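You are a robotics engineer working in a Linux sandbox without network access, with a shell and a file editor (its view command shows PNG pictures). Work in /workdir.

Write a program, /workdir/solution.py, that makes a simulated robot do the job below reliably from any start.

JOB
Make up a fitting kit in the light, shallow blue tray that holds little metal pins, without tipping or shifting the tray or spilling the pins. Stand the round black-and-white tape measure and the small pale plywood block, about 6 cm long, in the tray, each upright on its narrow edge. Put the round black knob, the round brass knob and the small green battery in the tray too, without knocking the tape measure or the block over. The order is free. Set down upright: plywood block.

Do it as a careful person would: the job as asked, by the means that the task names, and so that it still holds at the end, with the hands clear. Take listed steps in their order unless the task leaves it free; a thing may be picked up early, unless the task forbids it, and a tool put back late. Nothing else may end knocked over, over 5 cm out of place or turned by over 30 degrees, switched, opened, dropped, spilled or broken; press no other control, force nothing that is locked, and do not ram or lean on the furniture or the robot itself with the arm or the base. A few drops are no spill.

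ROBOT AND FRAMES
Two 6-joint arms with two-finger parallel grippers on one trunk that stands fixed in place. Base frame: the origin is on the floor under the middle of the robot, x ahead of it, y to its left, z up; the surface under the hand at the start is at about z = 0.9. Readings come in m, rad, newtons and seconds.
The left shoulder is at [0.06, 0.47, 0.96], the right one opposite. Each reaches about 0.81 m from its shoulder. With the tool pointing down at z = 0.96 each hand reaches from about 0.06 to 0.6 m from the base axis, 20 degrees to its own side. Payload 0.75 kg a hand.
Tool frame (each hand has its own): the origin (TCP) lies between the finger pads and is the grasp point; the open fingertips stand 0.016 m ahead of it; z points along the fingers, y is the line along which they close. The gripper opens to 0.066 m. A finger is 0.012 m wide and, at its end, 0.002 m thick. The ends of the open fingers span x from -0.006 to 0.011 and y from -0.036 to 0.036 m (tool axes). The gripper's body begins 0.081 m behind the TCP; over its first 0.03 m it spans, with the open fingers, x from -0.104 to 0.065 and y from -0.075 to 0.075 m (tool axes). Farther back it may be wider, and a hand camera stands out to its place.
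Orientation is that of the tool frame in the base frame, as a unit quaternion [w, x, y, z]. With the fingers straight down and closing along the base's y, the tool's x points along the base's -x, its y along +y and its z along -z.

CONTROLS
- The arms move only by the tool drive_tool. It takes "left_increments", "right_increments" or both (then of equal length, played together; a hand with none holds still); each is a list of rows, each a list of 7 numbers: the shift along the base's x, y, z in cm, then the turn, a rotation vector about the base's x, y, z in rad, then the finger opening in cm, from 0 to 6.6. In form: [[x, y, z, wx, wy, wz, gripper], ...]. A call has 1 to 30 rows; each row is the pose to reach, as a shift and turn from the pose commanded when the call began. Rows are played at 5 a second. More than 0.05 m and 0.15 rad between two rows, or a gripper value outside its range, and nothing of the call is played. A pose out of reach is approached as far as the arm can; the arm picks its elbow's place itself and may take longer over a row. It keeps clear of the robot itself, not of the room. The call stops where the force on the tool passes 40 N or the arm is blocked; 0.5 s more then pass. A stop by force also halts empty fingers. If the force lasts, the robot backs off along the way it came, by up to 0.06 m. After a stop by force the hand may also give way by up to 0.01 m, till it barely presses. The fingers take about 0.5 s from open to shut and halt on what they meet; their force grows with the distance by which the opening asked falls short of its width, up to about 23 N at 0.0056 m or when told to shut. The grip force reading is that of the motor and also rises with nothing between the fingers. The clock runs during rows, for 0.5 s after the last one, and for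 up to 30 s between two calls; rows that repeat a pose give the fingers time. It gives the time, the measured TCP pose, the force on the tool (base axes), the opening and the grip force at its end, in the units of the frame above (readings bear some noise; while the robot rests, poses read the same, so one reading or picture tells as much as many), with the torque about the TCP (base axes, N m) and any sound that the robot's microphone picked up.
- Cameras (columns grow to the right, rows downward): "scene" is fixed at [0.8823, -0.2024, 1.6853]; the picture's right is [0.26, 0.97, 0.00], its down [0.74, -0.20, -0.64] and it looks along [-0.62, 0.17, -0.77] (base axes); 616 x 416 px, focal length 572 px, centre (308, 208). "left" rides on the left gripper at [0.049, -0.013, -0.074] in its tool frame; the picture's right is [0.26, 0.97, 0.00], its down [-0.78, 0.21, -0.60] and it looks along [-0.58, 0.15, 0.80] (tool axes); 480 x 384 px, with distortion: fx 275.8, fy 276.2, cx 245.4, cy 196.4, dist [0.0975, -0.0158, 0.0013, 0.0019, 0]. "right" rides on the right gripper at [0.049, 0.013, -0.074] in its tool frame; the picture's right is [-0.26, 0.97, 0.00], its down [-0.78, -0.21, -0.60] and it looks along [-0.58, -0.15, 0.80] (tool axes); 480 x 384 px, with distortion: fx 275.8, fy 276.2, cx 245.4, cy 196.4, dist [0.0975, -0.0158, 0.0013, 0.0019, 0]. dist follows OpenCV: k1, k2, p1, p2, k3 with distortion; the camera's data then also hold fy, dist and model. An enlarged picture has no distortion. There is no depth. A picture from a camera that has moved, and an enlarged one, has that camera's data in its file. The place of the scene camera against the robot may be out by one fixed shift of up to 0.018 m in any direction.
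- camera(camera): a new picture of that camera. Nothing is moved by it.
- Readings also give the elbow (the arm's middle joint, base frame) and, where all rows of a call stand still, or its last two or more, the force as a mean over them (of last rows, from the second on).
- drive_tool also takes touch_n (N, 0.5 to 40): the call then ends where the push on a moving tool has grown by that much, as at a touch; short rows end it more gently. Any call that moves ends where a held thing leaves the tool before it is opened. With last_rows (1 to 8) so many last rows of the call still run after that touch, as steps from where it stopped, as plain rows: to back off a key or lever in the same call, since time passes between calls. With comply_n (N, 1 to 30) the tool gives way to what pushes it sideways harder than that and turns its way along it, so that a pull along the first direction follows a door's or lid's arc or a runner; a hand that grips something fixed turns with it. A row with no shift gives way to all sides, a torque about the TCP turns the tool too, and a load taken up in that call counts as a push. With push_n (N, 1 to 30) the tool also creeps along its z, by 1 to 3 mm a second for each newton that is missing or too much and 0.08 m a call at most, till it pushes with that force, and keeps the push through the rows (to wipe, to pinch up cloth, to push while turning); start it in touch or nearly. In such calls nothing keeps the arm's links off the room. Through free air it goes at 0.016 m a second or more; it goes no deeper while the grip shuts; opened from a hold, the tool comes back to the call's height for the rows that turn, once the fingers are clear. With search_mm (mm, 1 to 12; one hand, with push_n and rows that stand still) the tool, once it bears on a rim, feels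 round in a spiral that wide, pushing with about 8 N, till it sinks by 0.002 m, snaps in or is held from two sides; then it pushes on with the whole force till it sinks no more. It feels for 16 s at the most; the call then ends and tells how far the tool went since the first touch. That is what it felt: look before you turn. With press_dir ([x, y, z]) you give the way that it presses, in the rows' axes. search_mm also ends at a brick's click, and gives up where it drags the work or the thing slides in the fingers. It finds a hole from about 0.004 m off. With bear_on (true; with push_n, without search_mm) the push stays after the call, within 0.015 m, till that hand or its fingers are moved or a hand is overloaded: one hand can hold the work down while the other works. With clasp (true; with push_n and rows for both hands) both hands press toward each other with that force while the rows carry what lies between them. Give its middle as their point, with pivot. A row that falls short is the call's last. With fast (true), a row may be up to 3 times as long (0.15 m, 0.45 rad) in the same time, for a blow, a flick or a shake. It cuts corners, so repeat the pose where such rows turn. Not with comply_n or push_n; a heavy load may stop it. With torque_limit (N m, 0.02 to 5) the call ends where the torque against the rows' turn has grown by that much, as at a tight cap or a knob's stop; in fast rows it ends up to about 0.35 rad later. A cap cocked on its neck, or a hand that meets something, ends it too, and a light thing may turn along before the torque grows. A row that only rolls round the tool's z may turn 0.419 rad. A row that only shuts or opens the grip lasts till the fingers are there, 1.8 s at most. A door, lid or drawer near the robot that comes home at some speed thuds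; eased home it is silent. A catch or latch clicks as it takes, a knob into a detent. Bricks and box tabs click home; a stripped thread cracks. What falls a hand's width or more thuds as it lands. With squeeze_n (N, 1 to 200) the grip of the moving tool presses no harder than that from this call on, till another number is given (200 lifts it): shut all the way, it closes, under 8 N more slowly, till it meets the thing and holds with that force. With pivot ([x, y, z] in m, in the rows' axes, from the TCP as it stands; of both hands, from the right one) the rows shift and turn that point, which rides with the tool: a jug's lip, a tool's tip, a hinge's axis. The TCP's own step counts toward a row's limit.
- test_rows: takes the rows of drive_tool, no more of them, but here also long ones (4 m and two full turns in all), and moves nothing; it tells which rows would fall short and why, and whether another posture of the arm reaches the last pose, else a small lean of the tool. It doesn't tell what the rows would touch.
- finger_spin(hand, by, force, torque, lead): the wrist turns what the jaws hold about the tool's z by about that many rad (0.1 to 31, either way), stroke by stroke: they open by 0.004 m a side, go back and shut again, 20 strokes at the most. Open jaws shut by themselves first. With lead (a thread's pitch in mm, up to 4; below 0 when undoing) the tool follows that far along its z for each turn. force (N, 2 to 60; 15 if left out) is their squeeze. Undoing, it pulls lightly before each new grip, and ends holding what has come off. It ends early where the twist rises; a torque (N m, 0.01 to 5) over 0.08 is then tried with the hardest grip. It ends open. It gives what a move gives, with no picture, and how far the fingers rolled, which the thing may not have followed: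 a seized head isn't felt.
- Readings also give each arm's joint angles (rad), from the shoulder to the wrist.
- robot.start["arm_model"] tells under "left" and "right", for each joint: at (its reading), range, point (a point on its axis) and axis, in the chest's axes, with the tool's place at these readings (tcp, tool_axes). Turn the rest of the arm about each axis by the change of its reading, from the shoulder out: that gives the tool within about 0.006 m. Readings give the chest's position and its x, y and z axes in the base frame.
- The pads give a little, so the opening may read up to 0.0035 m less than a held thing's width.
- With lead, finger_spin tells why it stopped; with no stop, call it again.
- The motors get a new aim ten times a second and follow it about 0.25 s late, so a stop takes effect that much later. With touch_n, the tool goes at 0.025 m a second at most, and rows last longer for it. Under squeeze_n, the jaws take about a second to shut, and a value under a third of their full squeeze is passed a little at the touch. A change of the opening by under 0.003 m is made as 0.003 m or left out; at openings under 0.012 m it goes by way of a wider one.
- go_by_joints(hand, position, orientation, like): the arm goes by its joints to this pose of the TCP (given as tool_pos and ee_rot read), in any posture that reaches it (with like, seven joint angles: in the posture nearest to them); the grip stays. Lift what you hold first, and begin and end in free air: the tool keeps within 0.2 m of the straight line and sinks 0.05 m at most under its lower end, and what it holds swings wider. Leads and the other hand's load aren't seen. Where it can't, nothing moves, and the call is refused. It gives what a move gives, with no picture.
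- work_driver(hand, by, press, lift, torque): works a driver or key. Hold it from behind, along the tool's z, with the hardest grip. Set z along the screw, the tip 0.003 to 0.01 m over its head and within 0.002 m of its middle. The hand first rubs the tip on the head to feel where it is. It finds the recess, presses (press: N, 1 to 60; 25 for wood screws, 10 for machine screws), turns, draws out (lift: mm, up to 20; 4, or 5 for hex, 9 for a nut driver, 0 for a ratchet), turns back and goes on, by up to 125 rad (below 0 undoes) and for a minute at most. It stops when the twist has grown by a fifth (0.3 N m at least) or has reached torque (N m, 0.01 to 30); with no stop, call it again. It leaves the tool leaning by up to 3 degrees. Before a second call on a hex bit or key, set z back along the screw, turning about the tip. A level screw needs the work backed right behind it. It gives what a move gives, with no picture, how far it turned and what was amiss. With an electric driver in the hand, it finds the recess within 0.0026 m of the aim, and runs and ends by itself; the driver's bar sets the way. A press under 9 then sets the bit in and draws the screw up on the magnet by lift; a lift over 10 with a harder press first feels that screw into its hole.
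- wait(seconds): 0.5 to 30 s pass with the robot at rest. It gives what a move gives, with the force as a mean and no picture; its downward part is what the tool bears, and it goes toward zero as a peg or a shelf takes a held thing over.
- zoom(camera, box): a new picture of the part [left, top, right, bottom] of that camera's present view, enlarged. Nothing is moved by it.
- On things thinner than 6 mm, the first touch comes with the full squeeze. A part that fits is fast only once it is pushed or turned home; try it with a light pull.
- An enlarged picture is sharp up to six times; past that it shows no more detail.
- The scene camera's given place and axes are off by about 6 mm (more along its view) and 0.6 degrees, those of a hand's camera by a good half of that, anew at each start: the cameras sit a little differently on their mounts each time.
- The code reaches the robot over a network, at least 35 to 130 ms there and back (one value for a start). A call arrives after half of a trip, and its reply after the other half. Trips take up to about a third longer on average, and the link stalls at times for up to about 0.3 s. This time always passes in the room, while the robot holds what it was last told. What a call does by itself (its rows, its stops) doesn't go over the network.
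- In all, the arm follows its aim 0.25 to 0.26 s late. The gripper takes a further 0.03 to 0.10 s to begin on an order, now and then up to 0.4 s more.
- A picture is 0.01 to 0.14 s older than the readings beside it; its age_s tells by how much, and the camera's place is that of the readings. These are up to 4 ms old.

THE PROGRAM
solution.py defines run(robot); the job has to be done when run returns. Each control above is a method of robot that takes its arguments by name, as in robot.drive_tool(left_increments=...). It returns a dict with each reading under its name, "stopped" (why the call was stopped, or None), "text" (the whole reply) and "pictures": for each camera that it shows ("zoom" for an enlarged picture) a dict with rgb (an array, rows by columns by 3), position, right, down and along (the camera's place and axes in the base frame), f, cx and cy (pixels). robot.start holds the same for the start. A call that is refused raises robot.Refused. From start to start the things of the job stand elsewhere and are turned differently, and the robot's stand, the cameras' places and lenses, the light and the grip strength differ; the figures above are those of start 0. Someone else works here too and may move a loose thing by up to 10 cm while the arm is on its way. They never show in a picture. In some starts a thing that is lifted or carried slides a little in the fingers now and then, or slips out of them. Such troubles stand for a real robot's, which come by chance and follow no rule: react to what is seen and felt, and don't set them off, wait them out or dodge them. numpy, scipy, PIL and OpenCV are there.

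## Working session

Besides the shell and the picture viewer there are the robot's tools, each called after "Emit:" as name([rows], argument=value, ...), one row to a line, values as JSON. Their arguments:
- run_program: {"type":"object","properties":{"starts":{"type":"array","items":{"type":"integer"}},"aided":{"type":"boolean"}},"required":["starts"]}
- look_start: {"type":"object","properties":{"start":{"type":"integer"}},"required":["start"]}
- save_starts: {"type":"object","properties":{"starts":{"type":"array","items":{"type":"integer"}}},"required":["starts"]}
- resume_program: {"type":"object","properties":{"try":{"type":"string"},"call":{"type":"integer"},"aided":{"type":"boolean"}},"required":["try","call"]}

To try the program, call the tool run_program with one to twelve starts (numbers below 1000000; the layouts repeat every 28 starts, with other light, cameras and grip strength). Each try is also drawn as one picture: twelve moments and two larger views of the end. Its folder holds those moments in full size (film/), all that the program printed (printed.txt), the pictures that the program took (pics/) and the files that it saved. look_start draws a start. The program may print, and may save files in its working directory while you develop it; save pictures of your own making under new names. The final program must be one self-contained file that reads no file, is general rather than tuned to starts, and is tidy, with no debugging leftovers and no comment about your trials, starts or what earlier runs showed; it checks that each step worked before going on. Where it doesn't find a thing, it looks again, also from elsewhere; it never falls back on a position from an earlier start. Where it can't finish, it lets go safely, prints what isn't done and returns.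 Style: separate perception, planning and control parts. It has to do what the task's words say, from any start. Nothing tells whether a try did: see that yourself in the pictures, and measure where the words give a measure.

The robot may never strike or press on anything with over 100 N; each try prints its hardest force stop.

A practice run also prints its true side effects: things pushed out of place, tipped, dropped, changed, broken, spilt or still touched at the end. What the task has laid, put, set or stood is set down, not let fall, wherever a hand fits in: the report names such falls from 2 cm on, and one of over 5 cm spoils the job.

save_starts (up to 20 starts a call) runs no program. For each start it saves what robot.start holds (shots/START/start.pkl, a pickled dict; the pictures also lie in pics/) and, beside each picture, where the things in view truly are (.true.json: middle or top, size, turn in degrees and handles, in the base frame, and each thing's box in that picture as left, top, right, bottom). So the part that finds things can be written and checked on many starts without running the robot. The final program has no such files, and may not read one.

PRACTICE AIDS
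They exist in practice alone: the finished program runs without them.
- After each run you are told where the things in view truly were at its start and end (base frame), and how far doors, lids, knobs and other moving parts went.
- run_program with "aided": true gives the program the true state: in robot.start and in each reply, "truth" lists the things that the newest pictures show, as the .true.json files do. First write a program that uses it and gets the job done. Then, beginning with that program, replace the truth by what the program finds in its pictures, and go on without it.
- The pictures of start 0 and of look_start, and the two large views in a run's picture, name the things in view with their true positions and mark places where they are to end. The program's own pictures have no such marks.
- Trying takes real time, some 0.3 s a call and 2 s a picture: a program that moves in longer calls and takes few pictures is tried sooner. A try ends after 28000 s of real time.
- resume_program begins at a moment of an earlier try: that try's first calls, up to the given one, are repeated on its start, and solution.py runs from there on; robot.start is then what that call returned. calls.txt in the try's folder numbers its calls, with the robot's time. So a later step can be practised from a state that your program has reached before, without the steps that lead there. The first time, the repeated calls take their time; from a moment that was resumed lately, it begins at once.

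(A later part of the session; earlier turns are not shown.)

Emit:
run_program(starts=[305,306,307,308,309,310,311,312,313,314,315,316])

```text
start 305: the program ran to its end; ended at 522 s after 388 calls; force stops 0; side effects: none; picture: runs/021_start305/film.png
truly, at the start (base frame, m): tape measure middle [0.468, -0.077, 0.933], turned 83.0 degrees; hardware tray top [0.497, 0.052, 0.903], turned 6.0 degrees; plywood sample middle [0.39, 0.189, 0.925], turned 132.0 degrees; fresh battery middle [0.328, 0.344, 0.908], turned -144.0 degrees; hardware tray middle [0.497, 0.052, 0.917], turned 8.0 degrees; black knob middle [0.313, -0.057, 0.916], turned 106.0 degrees; cabinet knob middle [0.35, -0.19, 0.916], turned 53.0 degrees; shelf pin middle [0.421, 0.057, 0.906], turned 4.0 degrees; face frame rail middle [0.46, -0.625, 0.909], turned -90.0 degrees; shelf pin middle [0.424, 0.03, 0.906], turned 5.0 degrees; face frame rail middle [0.46, -0.7, 0.909], turned -90.0 degrees; shelf pin middle [0.456, 0.061, 0.906], turned 3.0 degrees; shelf pin middle [0.427, 0.002, 0.906], turned -17.0 degrees; shelf pin middle [0.458, 0.033, 0.906], turned -20.0 degrees; shelf pin middle [0.461, 0.005, 0.906], turned 1.0 degrees; shelf pin middle [0.493, 0.036, 0.906], turned 32.0 degrees
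truly, at the end (base frame, m): tape measure middle [0.511, 0.076, 0.937], turned 21.0 degrees; hardware tray top [0.497, 0.052, 0.903], turned 6.0 degrees; plywood sample middle [0.564, 0.084, 0.929], turned 22.0 degrees; fresh battery middle [0.463, 0.027, 0.917], turned -28.0 degrees; hardware tray middle [0.497, 0.052, 0.917], turned 8.0 degrees; black knob middle [0.441, 0.078, 0.92], turned 86.0 degrees; cabinet knob middle [0.55, 0.027, 0.92], turned -49.0 degrees; face frame rail middle [0.46, -0.625, 0.909], turned -90.0 degrees; face frame rail middle [0.46, -0.7, 0.909], turned -90.0 degrees; bored cabinet door middle [0.64, 0.4, 0.909], turned -90.0 degrees
truly, parts that move: wood screw slides from 0 (shut) to 14 (open) mm: 0 at the start, 0 to 0 on the way, 0 at the end
The kit is complete.

start 306: the program ran to its end; ended at 474 s after 343 calls; force stops 0; side effects: none; picture: runs/021_start306/film.png
truly, at the start (base frame, m): tape measure middle [0.391, -0.219, 0.933], turned 49.0 degrees; hardware tray top [0.467, -0.016, 0.903], turned -147.0 degrees; plywood sample middle [0.482, 0.282, 0.925], turned 179.0 degrees; fresh battery middle [0.381, 0.152, 0.908], turned 152.0 degrees; hardware tray middle [0.467, -0.016, 0.917], turned -145.0 degrees; black knob middle [0.344, -0.313, 0.916], turned -126.0 degrees; cabinet knob middle [0.488, -0.371, 0.916], turned -12.0 degrees; shelf pin middle [0.391, -0.014, 0.906], turned -119.0 degrees; shelf pin middle [0.406, -0.038, 0.906], turned -145.0 degrees; shelf pin middle [0.42, 0.004, 0.906], turned -129.0 degrees; shelf pin middle [0.448, 0.023, 0.906], turned -131.0 degrees; shelf pin middle [0.435, -0.019, 0.906], turned -121.0 degrees; shelf pin middle [0.477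, 0.042, 0.906], turned -152.0 degrees; shelf pin middle [0.464, 0.0, 0.906], turned -121.0 degrees; shelf pin middle [0.493, 0.018, 0.906], turned -173.0 degrees; shelf pin middle [0.506, 0.061, 0.906], turned -169.0 degrees
truly, at the end (base frame, m): tape measure middle [0.445, -0.061, 0.937], turned -148.0 degrees; hardware tray top [0.469, -0.015, 0.903], turned -147.0 degrees; plywood sample middle [0.518, -0.027, 0.929], turned 125.0 degrees; fresh battery middle [0.507, 0.035, 0.917], turned 137.0 degrees; hardware tray middle [0.469, -0.015, 0.917], turned -145.0 degrees; black knob middle [0.484, -0.007, 0.92], turned -151.0 degrees; cabinet knob middle [0.413, -0.016, 0.92], turned 70.0 degrees; small drawer front middle [0.4, 0.69, 0.909], turned 180.0 degrees; face frame rail middle [0.46, -0.725, 0.909], turned -90.0 degrees; face frame rail middle [0.46, -0.8, 0.909], turned -90.0 degrees; wood screw middle [0.597, -0.51, 0.927], slid to 0.0 (shut 0.0, open 0.014); oak block middle [0.62, 0.69, 0.932], turned -180.0 degrees; drawer side middle [0.595, -0.39, 0.913], turned 91.0 degrees
truly, parts that move: wood screw slides from 0 (shut) to 14 (open) mm: 0 at the start, 0 to 0 on the way, 0 at the end
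The kit is complete.

start 307: the program ran to its end; ended at 489 s after 335 calls; force stops 1, the hardest at 40 N; side effects: none; picture: runs/021_start307/film.png
truly, at the start (base frame, m): tape measure middle [0.523, -0.284, 0.933], turned -141.0 degrees; hardware tray top [0.46, 0.028, 0.903], turned 171.0 degrees; plywood sample middle [0.66, 0.117, 0.925], turned 90.0 degrees; fresh battery middle [0.358, 0.262, 0.908], turned -104.0 degrees; hardware tray middle [0.46, 0.028, 0.917], turned 173.0 degrees; black knob middle [0.37, -0.121, 0.916], turned -129.0 degrees; cabinet knob middle [0.386, -0.404, 0.916], turned 50.0 degrees; shelf pin middle [0.4, 0.053, 0.906], turned 172.0 degrees; shelf pin middle [0.405, 0.081, 0.906], turned -161.0 degrees; shelf pin middle [0.434, 0.048, 0.906], turned -164.0 degrees; shelf pin middle [0.439, 0.075, 0.906], turned -171.0 degrees; shelf pin middle [0.468, 0.042, 0.906], turned -164.0 degrees; shelf pin middle [0.473, 0.069, 0.906], turned -174.0 degrees; shelf pin middle [0.502, 0.036, 0.906], turned 145.0 degrees; shelf pin middle [0.498, 0.009, 0.906], turned 167.0 degrees; shelf pin middle [0.507, 0.064, 0.906], turned 166.0 degrees
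truly, at the end (base frame, m): tape measure middle [0.444, 0.005, 0.937], turned 176.0 degrees; hardware tray top [0.46, 0.029, 0.903], turned 170.0 degrees; plywood sample middle [0.389, 0.015, 0.929], turned -9.0 degrees; fresh battery middle [0.471, 0.045, 0.917], turned 175.0 degrees; hardware tray middle [0.46, 0.029, 0.917], turned 172.0 degrees; black knob middle [0.506, -0.011, 0.92], turned -139.0 degrees; cabinet knob middle [0.414, 0.066, 0.92], turned -35.0 degrees; small drawer front middle [0.45, 0.69, 0.909], turned 180.0 degrees; face frame rail middle [0.51, -0.725, 0.909], turned -90.0 degrees; face frame rail middle [0.51, -0.8, 0.909], turned -90.0 degrees; wood screw middle [0.647, -0.51, 0.927], slid to 0.0 (shut 0.0, open 0.014)
truly, parts that move: wood screw slides from 0 (shut) to 14 (open) mm: 0 at the start, 0 to 0 on the way, 0 at the end
The kit is complete.

start 308: the program ran to its end; ended at 442 s after 323 calls; force stops 0; side effects: none; picture: runs/021_start308/film.png
truly, at the start (base frame, m): tape measure middle [0.443, -0.253, 0.933], turned 163.0 degrees; hardware tray top [0.456, 0.005, 0.903], turned -153.0 degrees; plywood sample middle [0.384, 0.183, 0.925], turned -168.0 degrees; fresh battery middle [0.423, 0.283, 0.908], turned -116.0 degrees; hardware tray middle [0.456, 0.005, 0.917], turned -151.0 degrees; black knob middle [0.317, -0.15, 0.916], turned 166.0 degrees; cabinet knob middle [0.464, -0.326, 0.916], turned 20.0 degrees; shelf pin middle [0.38, 0.014, 0.906], turned -125.0 degrees; shelf pin middle [0.411, 0.03, 0.906], turned -135.0 degrees; shelf pin middle [0.393, -0.01, 0.906], turned -151.0 degrees; shelf pin middle [0.424, 0.005, 0.906], turned -127.0 degrees; shelf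 pin middle [0.442, 0.046, 0.906], turned -137.0 degrees; shelf pin middle [0.454, 0.021, 0.906], turned -127.0 degrees; shelf pin middle [0.472, 0.062, 0.906], turned -157.0 degrees; shelf pin middle [0.485, 0.037, 0.906], turned -179.0 degrees; shelf pin middle [0.503, 0.077, 0.906], turned -175.0 degrees
truly, at the end (base frame, m): tape measure middle [0.428, -0.034, 0.937], turned -144.0 degrees; plywood sample middle [0.481, -0.009, 0.929], turned -133.0 degrees; fresh battery middle [0.485, 0.045, 0.917], turned -61.0 degrees; hardware tray middle [0.456, 0.005, 0.917], turned -151.0 degrees; black knob middle [0.525, 0.002, 0.92], turned -167.0 degrees; cabinet knob middle [0.399, 0.011, 0.92], turned 70.0 degrees; small drawer front middle [0.4, 0.69, 0.909], turned 180.0 degrees; face frame rail middle [0.46, -0.725, 0.909], turned -90.0 degrees; face frame rail middle [0.46, -0.8, 0.909], turned -90.0 degrees; wood screw middle [0.597, -0.51, 0.927], slid to 0.0 (shut 0.0, open 0.014); oak block middle [0.62, 0.69, 0.932], turned -180.0 degrees; wood screw middle [0.595, -0.39, 0.927], slid to 0.0 (shut 0.0, open 0.014); drawer side middle [0.595, -0.39, 0.913], turned 91.0 degrees
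truly, parts that move: wood screw slides from 0 (shut) to 14 (open) mm: 0 at the start, 0 to 0 on the way, 0 at the end
The kit is complete.

start 309: the program ran to its end; ended at 587 s after 403 calls; force stops 0; side effects: none; picture: runs/021_start309/film.png
truly, at the start (base frame, m): tape measure middle [0.456, -0.129, 0.933], turned 137.0 degrees; hardware tray top [0.435, 0.091, 0.903], turned 37.0 degrees; plywood sample middle [0.479, 0.25, 0.925], turned 94.0 degrees; fresh battery middle [0.408, 0.314, 0.908], turned 81.0 degrees; hardware tray middle [0.435, 0.091, 0.917], turned 39.0 degrees; black knob middle [0.433, -0.227, 0.916], turned 36.0 degrees; cabinet knob middle [0.54, -0.331, 0.916], turned 120.0 degrees; shelf pin middle [0.367, 0.057, 0.906], turned 35.0 degrees; shelf pin middle [0.395, 0.077, 0.906], turned 34.0 degrees; shelf pin middle [0.384, 0.034, 0.906], turned 36.0 degrees; shelf pin middle [0.412, 0.055, 0.906], turned 11.0 degrees; shelf pin middle [0.401, 0.012, 0.906], turned 15.0 degrees; shelf pin middle [0.439, 0.076, 0.906], turned 63.0 degrees; shelf pin middle [0.429, 0.032, 0.906], turned 32.0 degrees; shelf pin middle [0.456, 0.053, 0.906], turned 53.0 degrees; shelf pin middle [0.467, 0.096, 0.906], turned 63.0 degrees
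truly, at the end (base frame, m): tape measure middle [0.457, 0.135, 0.937], turned -154.0 degrees; hardware tray top [0.436, 0.09, 0.903], turned 37.0 degrees; plywood sample middle [0.388, 0.093, 0.929], turned 127.0 degrees; fresh battery middle [0.439, 0.066, 0.917], turned 154.0 degrees; hardware tray middle [0.436, 0.09, 0.917], turned 39.0 degrees; black knob middle [0.496, 0.097, 0.92], turned -30.0 degrees; cabinet knob middle [0.398, 0.041, 0.924], turned -89.0 degrees; small drawer front middle [0.45, 0.74, 0.909], turned 180.0 degrees; face frame rail middle [0.51, -0.675, 0.909], turned -90.0 degrees; face frame rail middle [0.51, -0.75, 0.909], turned -90.0 degrees; wood screw middle [0.647, -0.46, 0.927], slid to 0.0 (shut 0.0, open 0.014); oak block middle [0.67, 0.74, 0.932], turned -180.0 degrees
truly, parts that move: wood screw slides from 0 (shut) to 14 (open) mm: 0 at the start, 0 to 0 on the way, 0 at the end
Setback: the brass knob is no longer where it was.
The kit is complete.

start 310: the program ran to its end; ended at 578 s after 449 calls; force stops 0; side effects: none; picture: runs/021_start310/film.png
truly, at the start (base frame, m): tape measure middle [0.563, -0.113, 0.933], turned -180.0 degrees; hardware tray top [0.524, 0.054, 0.903], turned 118.0 degrees; plywood sample middle [0.395, 0.236, 0.925], turned -46.0 degrees; fresh battery middle [0.501, 0.417, 0.908], turned -124.0 degrees; hardware tray middle [0.524, 0.054, 0.917], turned 120.0 degrees; black knob middle [0.37, -0.113, 0.916], turned -25.0 degrees; cabinet knob middle [0.32, -0.218, 0.916], turned -106.0 degrees; face frame rail middle [0.46, -0.675, 0.909], turned -90.0 degrees; face frame rail middle [0.46, -0.75, 0.909], turned -90.0 degrees; shelf pin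 middle [0.507, 0.117, 0.906], turned 120.0 degrees; shelf pin middle [0.532, 0.13, 0.906], turned 146.0 degrees; shelf pin middle [0.524, 0.086, 0.906], turned 144.0 degrees; shelf pin middle [0.548, 0.1, 0.906], turned 137.0 degrees; shelf pin middle [0.54, 0.056, 0.906], turned 144.0 degrees; shelf pin middle [0.565, 0.069, 0.906], turned 134.0 degrees; shelf pin middle [0.532, 0.012, 0.906], turned 115.0 degrees
truly, at the end (base frame, m): tape measure middle [0.479, 0.082, 0.937], turned -59.0 degrees; hardware tray top [0.525, 0.053, 0.903], turned 118.0 degrees; plywood sample middle [0.513, 0.005, 0.929], turned -159.0 degrees; fresh battery middle [0.52, 0.101, 0.917], turned 128.0 degrees; hardware tray middle [0.525, 0.053, 0.917], turned 120.0 degrees; black knob middle [0.573, 0.018, 0.92], turned 28.0 degrees; cabinet knob middle [0.547, 0.054, 0.919], turned -119.0 degrees; face frame rail middle [0.46, -0.675, 0.909], turned -90.0 degrees; face frame rail middle [0.46, -0.75, 0.909], turned -90.0 degrees; wood screw middle [0.597, -0.46, 0.927], slid to 0.0 (shut 0.0, open 0.014); wood screw middle [0.595, -0.34, 0.927], slid to 0.0 (shut 0.0, open 0.014); drawer side middle [0.595, -0.34, 0.913], turned 91.0 degrees
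truly, parts that move: wood screw slides from 0 (shut) to 14 (open) mm: 0 at the start, 0 to 0 on the way, 0 at the end
Setback: the brass knob is no longer where it was.
The kit is complete.

start 311: the program ran to its end; ended at 750 s after 549 calls; force stops 0; side effects: none; picture: runs/021_start311/film.png
truly, at the start (base frame, m): tape measure middle [0.393, -0.128, 0.933], turned -155.0 degrees; hardware tray top [0.534, 0.054, 0.903], turned 99.0 degrees; plywood sample middle [0.383, 0.337, 0.925], turned -38.0 degrees; fresh battery middle [0.456, 0.263, 0.908], turned -16.0 degrees; hardware tray middle [0.534, 0.054, 0.917], turned 101.0 degrees; black knob middle [0.386, -0.194, 0.916], turned 94.0 degrees; cabinet knob middle [0.436, -0.332, 0.916], turned 139.0 degrees; shelf pin middle [0.539, 0.119, 0.906], turned 100.0 degrees; shelf pin middle [0.545, 0.085, 0.906], turned 124.0 degrees; shelf pin middle [0.567, 0.123, 0.906], turned 127.0 degrees; shelf pin middle [0.532, -0.022, 0.906], turned 97.0 degrees; shelf pin middle [0.527, 0.012, 0.906], turned 96.0 degrees; shelf pin middle [0.55, 0.051, 0.906], turned 124.0 degrees; shelf pin middle [0.572, 0.089, 0.906], turned 117.0 degrees; shelf pin middle [0.56, -0.018, 0.906], turned 98.0 degrees; shelf pin middle [0.577, 0.055, 0.906], turned 114.0 degrees
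truly, at the end (base frame, m): tape measure middle [0.5, 0.091, 0.937], turned 103.0 degrees; hardware tray top [0.535, 0.053, 0.903], turned 99.0 degrees; plywood sample middle [0.506, 0.013, 0.929], turned 179.0 degrees; fresh battery middle [0.539, 0.116, 0.917], turned -77.0 degrees; hardware tray middle [0.535, 0.053, 0.917], turned 101.0 degrees; black knob middle [0.558, 0.062, 0.917], turned 39.0 degrees; cabinet knob middle [0.572, 0.005, 0.92], turned 88.0 degrees; face frame rail middle [0.46, -0.625, 0.909], turned -90.0 degrees; face frame rail middle [0.46, -0.7, 0.909], turned -90.0 degrees; wood screw middle [0.597, -0.41, 0.927], slid to 0.0 (shut 0.0, open 0.014); bored cabinet door middle [0.64, 0.4, 0.909], turned -90.0 degrees
truly, parts that move: wood screw slides from 0 (shut) to 14 (open) mm: 0 at the start, 0 to 0 on the way, 0 at the end
Setback: the brass knob is no longer where it was.
Setback: the black knob slipped out of the fingers.
The kit is complete.

start 312: the program ran to its end; ended at 609 s after 480 calls; force stops 0; side effects: none; picture: runs/021_start312/film.png
truly, at the start (base frame, m): tape measure middle [0.405, -0.233, 0.933], turned 134.0 degrees; hardware tray top [0.562, 0.093, 0.903], turned 98.0 degrees; plywood sample middle [0.436, 0.289, 0.925], turned 18.0 degrees; fresh battery middle [0.383, 0.422, 0.908], turned 154.0 degrees; hardware tray middle [0.562, 0.093, 0.917], turned 100.0 degrees; black knob middle [0.402, -0.158, 0.916], turned 179.0 degrees; cabinet knob middle [0.525, -0.084, 0.916], turned 56.0 degrees; shelf pin middle [0.568, 0.158, 0.906], turned 100.0 degrees; shelf pin middle [0.559, 0.017, 0.906], turned 96.0 degrees; shelf pin middle [0.573, 0.124, 0.906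], turned 124.0 degrees; shelf pin middle [0.555, 0.051, 0.906], turned 95.0 degrees; wood screw middle [0.593, -0.17, 0.927], slid to 0.0 (shut 0.0, open 0.014); shelf pin middle [0.578, 0.089, 0.906], turned 124.0 degrees; shelf pin middle [0.596, 0.162, 0.906], turned 126.0 degrees; shelf pin middle [0.587, 0.021, 0.906], turned 97.0 degrees; shelf pin middle [0.601, 0.127, 0.906], turned 116.0 degrees
truly, at the end (base frame, m): tape measure middle [0.53, 0.134, 0.937], turned 98.0 degrees; hardware tray top [0.563, 0.093, 0.903], turned 98.0 degrees; plywood sample middle [0.535, 0.06, 0.929], turned -1.0 degrees; fresh battery middle [0.585, 0.09, 0.917], turned 159.0 degrees; hardware tray middle [0.563, 0.093, 0.917], turned 100.0 degrees; black knob middle [0.585, 0.148, 0.92], turned 71.0 degrees; cabinet knob middle [0.599, 0.043, 0.92], turned -7.0 degrees; face frame rail middle [0.46, -0.625, 0.909], turned -90.0 degrees; face frame rail middle [0.46, -0.7, 0.909], turned -90.0 degrees; small drawer front middle [0.4, 0.79, 0.909], turned 180.0 degrees; wood screw middle [0.597, -0.41, 0.927], slid to 0.0 (shut 0.0, open 0.014); bored cabinet door middle [0.64, 0.4, 0.909], turned -90.0 degrees
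truly, parts that move: wood screw slides from 0 (shut) to 14 (open) mm: 0 at the start, 0 to 0 on the way, 0 at the end
The kit is complete.

start 313: the program ran to its end; ended at 470 s after 329 calls; force stops 0; side effects: none; picture: runs/021_start313/film.png
truly, at the start (base frame, m): tape measure middle [0.514, -0.19, 0.933], turned -125.0 degrees; hardware tray top [0.39, 0.019, 0.903], turned 56.0 degrees; plywood sample middle [0.526, 0.169, 0.925], turned -84.0 degrees; fresh battery middle [0.523, 0.281, 0.908], turned -142.0 degrees; hardware tray middle [0.39, 0.019, 0.917], turned 58.0 degrees; black knob middle [0.442, -0.207, 0.916], turned -17.0 degrees; cabinet knob middle [0.466, -0.275, 0.916], turned -72.0 degrees; shelf pin middle [0.357, -0.007, 0.906], turned 53.0 degrees; shelf pin middle [0.419, 0.034, 0.906], turned 81.0 degrees; shelf pin middle [0.337, -0.036, 0.906], turned 54.0 degrees; shelf pin middle [0.399, 0.006, 0.906], turned 82.0 degrees; shelf pin middle [0.438, 0.063, 0.906], turned 57.0 degrees; shelf pin middle [0.36, -0.051, 0.906], turned 55.0 degrees; shelf pin middle [0.38, -0.023, 0.906], turned 30.0 degrees; shelf pin middle [0.384, -0.067, 0.906], turned 33.0 degrees; shelf pin middle [0.422, -0.01, 0.906], turned 72.0 degrees
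truly, at the end (base frame, m): tape measure middle [0.394, 0.073, 0.937], turned -114.0 degrees; hardware tray top [0.391, 0.02, 0.903], turned 56.0 degrees; plywood sample middle [0.336, -0.004, 0.929], turned 145.0 degrees; fresh battery middle [0.437, 0.057, 0.917], turned 66.0 degrees; hardware tray middle [0.391, 0.02, 0.917], turned 58.0 degrees; black knob middle [0.382, 0.004, 0.92], turned 47.0 degrees; cabinet knob middle [0.384, -0.039, 0.92], turned -94.0 degrees; face frame rail middle [0.51, -0.675, 0.909], turned -90.0 degrees; face frame rail middle [0.51, -0.75, 0.909], turned -90.0 degrees; wood screw middle [0.647, -0.46, 0.927], slid to 0.0 (shut 0.0, open 0.014)
truly, parts that move: wood screw slides from 0 (shut) to 14 (open) mm: 0 at the start, 0 to 0 on the way, 0 at the end
The kit is complete.

start 314: the program ran to its end; ended at 466 s after 328 calls; force stops 0; side effects: none; picture: runs/021_start314/film.png
truly, at the start (base frame, m): tape measure middle [0.39, -0.229, 0.933], turned -106.0 degrees; hardware tray top [0.449, 0.001, 0.903], turned -5.0 degrees; plywood sample middle [0.409, 0.195, 0.925], turned 42.0 degrees; fresh battery middle [0.495, 0.344, 0.908], turned 174.0 degrees; hardware tray middle [0.449, 0.001, 0.917], turned -3.0 degrees; black knob middle [0.331, -0.129, 0.916], turned 2.0 degrees; cabinet knob middle [0.301, -0.317, 0.916], turned 73.0 degrees; shelf pin middle [0.376, 0.02, 0.906], turned -7.0 degrees; shelf pin middle [0.373, -0.008, 0.906], turned -5.0 degrees; shelf pin middle [0.41, 0.017, 0.906], turned -8.0 degrees; shelf pin middle [0.371, -0.036, 0.906], turned -27.0 degrees; shelf pin middle [0.408, -0.011, 0.906], turned -30.0 degrees; shelf pin middle [0.405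, -0.039, 0.906], turned -9.0 degrees; shelf pin middle [0.442, -0.013, 0.906], turned 21.0 degrees; shelf pin middle [0.44, -0.041, 0.906], turned 11.0 degrees; shelf pin middle [0.474, -0.044, 0.906], turned 14.0 degrees
truly, at the end (base frame, m): tape measure middle [0.499, 0.023, 0.937], turned -166.0 degrees; hardware tray top [0.449, 0.001, 0.903], turned -5.0 degrees; plywood sample middle [0.405, 0.036, 0.929], turned -95.0 degrees; fresh battery middle [0.442, -0.012, 0.917], turned 108.0 degrees; hardware tray middle [0.449, 0.001, 0.917], turned -3.0 degrees; black knob middle [0.496, -0.034, 0.92], turned 11.0 degrees; cabinet knob middle [0.394, -0.02, 0.92], turned -9.0 degrees; small drawer front middle [0.4, 0.69, 0.909], turned 180.0 degrees; face frame rail middle [0.46, -0.725, 0.909], turned -90.0 degrees; face frame rail middle [0.46, -0.8, 0.909], turned -90.0 degrees; wood screw middle [0.597, -0.51, 0.927], slid to 0.0 (shut 0.0, open 0.014); wood screw middle [0.595, -0.39, 0.927], slid to 0.0 (shut 0.0, open 0.014); drawer side middle [0.595, -0.39, 0.913], turned 91.0 degrees
truly, parts that move: wood screw slides from 0 (shut) to 14 (open) mm: 0 at the start, 0 to 0 on the way, 0 at the end
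The kit is complete.

start 315: the program ran to its end; ended at 571 s after 417 calls; force stops 0; side effects: none; picture: runs/021_start315/film.png
truly, at the start (base frame, m): tape measure middle [0.361, -0.232, 0.933], turned -26.0 degrees; hardware tray top [0.529, -0.073, 0.903], turned -166.0 degrees; plywood sample middle [0.368, 0.006, 0.925], turned 8.0 degrees; fresh battery middle [0.466, 0.278, 0.908], turned 11.0 degrees; hardware tray middle [0.529, -0.073, 0.917], turned -164.0 degrees; black knob middle [0.362, -0.42, 0.916], turned 70.0 degrees; cabinet knob middle [0.4, -0.493, 0.916], turned 161.0 degrees; small drawer front middle [0.4, 0.59, 0.909], turned 180.0 degrees; shelf pin middle [0.464, -0.074, 0.906], turned -164.0 degrees; oak block middle [0.62, 0.59, 0.932], turned -180.0 degrees; shelf pin middle [0.457, -0.046, 0.906], turned -138.0 degrees; shelf pin middle [0.497, -0.065, 0.906], turned -140.0 degrees; shelf pin middle [0.491, -0.038, 0.906], turned -148.0 degrees; shelf pin middle [0.531, -0.057, 0.906], turned -140.0 degrees; shelf pin middle [0.524, -0.03, 0.906], turned -150.0 degrees; shelf pin middle [0.571, -0.076, 0.906], turned -169.0 degrees
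truly, at the end (base frame, m): tape measure middle [0.491, -0.108, 0.937], turned -164.0 degrees; hardware tray top [0.529, -0.073, 0.903], turned -166.0 degrees; plywood sample middle [0.568, -0.098, 0.929], turned -81.0 degrees; fresh battery middle [0.473, -0.065, 0.917], turned -154.0 degrees; hardware tray middle [0.529, -0.073, 0.917], turned -164.0 degrees; black knob middle [0.529, -0.045, 0.924], turned -97.0 degrees; cabinet knob middle [0.576, -0.033, 0.92], turned 179.0 degrees; small drawer front middle [0.4, 0.59, 0.909], turned 180.0 degrees; face frame rail middle [0.46, -0.825, 0.909], turned -90.0 degrees; wood screw middle [0.597, -0.61, 0.927], slid to 0.0 (shut 0.0, open 0.014); wood screw middle [0.595, -0.49, 0.927], slid to 0.0 (shut 0.0, open 0.014); drawer side middle [0.595, -0.49, 0.913], turned 91.0 degrees; face frame rail middle [0.46, -0.9, 0.909], turned -90.0 degrees; wood screw middle [0.593, -0.37, 0.927], slid to 0.0 (shut 0.0, open 0.014)
truly, parts that move: wood screw slides from 0 (shut) to 14 (open) mm: 0 at the start, 0 to 0 on the way, 0 at the end
Setback: the black knob slipped out of the fingers.
The kit is complete.

start 316: the program ran to its end; ended at 534 s after 344 calls; force stops 0; side effects: none; picture: runs/021_start316/film.png
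truly, at the start (base frame, m): tape measure middle [0.374, -0.23, 0.933], turned -165.0 degrees; hardware tray top [0.495, 0.028, 0.903], turned 5.0 degrees; plywood sample middle [0.432, 0.355, 0.925], turned 103.0 degrees; fresh battery middle [0.409, 0.29, 0.908], turned 168.0 degrees; hardware tray middle [0.495, 0.028, 0.917], turned 7.0 degrees; black knob middle [0.334, 0.046, 0.916], turned 161.0 degrees; cabinet knob middle [0.495, -0.259, 0.916], turned -50.0 degrees; shelf pin middle [0.424, -0.021, 0.906], turned -17.0 degrees; shelf pin middle [0.422, 0.006, 0.906], turned 5.0 degrees; shelf pin middle [0.419, 0.034, 0.906], turned 3.0 degrees; shelf pin middle [0.459, -0.018, 0.906], turned 1.0 degrees; shelf pin middle [0.456, 0.01, 0.906], turned -20.0 degrees; shelf pin middle [0.454, 0.037, 0.906], turned 2.0 degrees; shelf pin middle [0.493, -0.015, 0.906], turned 21.0 degrees; shelf pin middle [0.491, 0.013, 0.906], turned 31.0 degrees; shelf pin middle [0.528, -0.012, 0.906], turned 23.0 degrees
truly, at the end (base frame, m): tape measure middle [0.539, 0.058, 0.937], turned -158.0 degrees; hardware tray top [0.495, 0.028, 0.903], turned 5.0 degrees; plywood sample middle [0.434, 0.053, 0.929], turned 97.0 degrees; fresh battery middle [0.452, -0.001, 0.917], turned 118.0 degrees; hardware tray middle [0.495, 0.028, 0.917], turned 7.0 degrees; black knob middle [0.549, 0.002, 0.92], turned 137.0 degrees; cabinet knob middle [0.485, 0.034, 0.92], turned -18.0 degrees; face frame rail middle [0.46, -0.625, 0.909], turned -90.0 degrees; face frame rail middle [0.46, -0.7, 0.909], turned -90.0 degrees; bored cabinet door middle [0.64, 0.4, 0.909], turned -90.0 degrees
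truly, parts that move: wood screw slides from 0 (shut) to 14 (open) mm: 0 at the start, 0 to 0 on the way, 0 at the end
The kit is complete.
```

```bash
cd /workdir && cmp solution.py work/final_v4.py && echo same && wc -l solution.py && ls runs | tail -15
```

```text
same
1972 solution.py
020_start298
020_start302
020_start304
021_start305
021_start306
021_start307
021_start308
021_start309
021_start310
021_start311
021_start312
021_start313
021_start314
021_start315
021_start316
```

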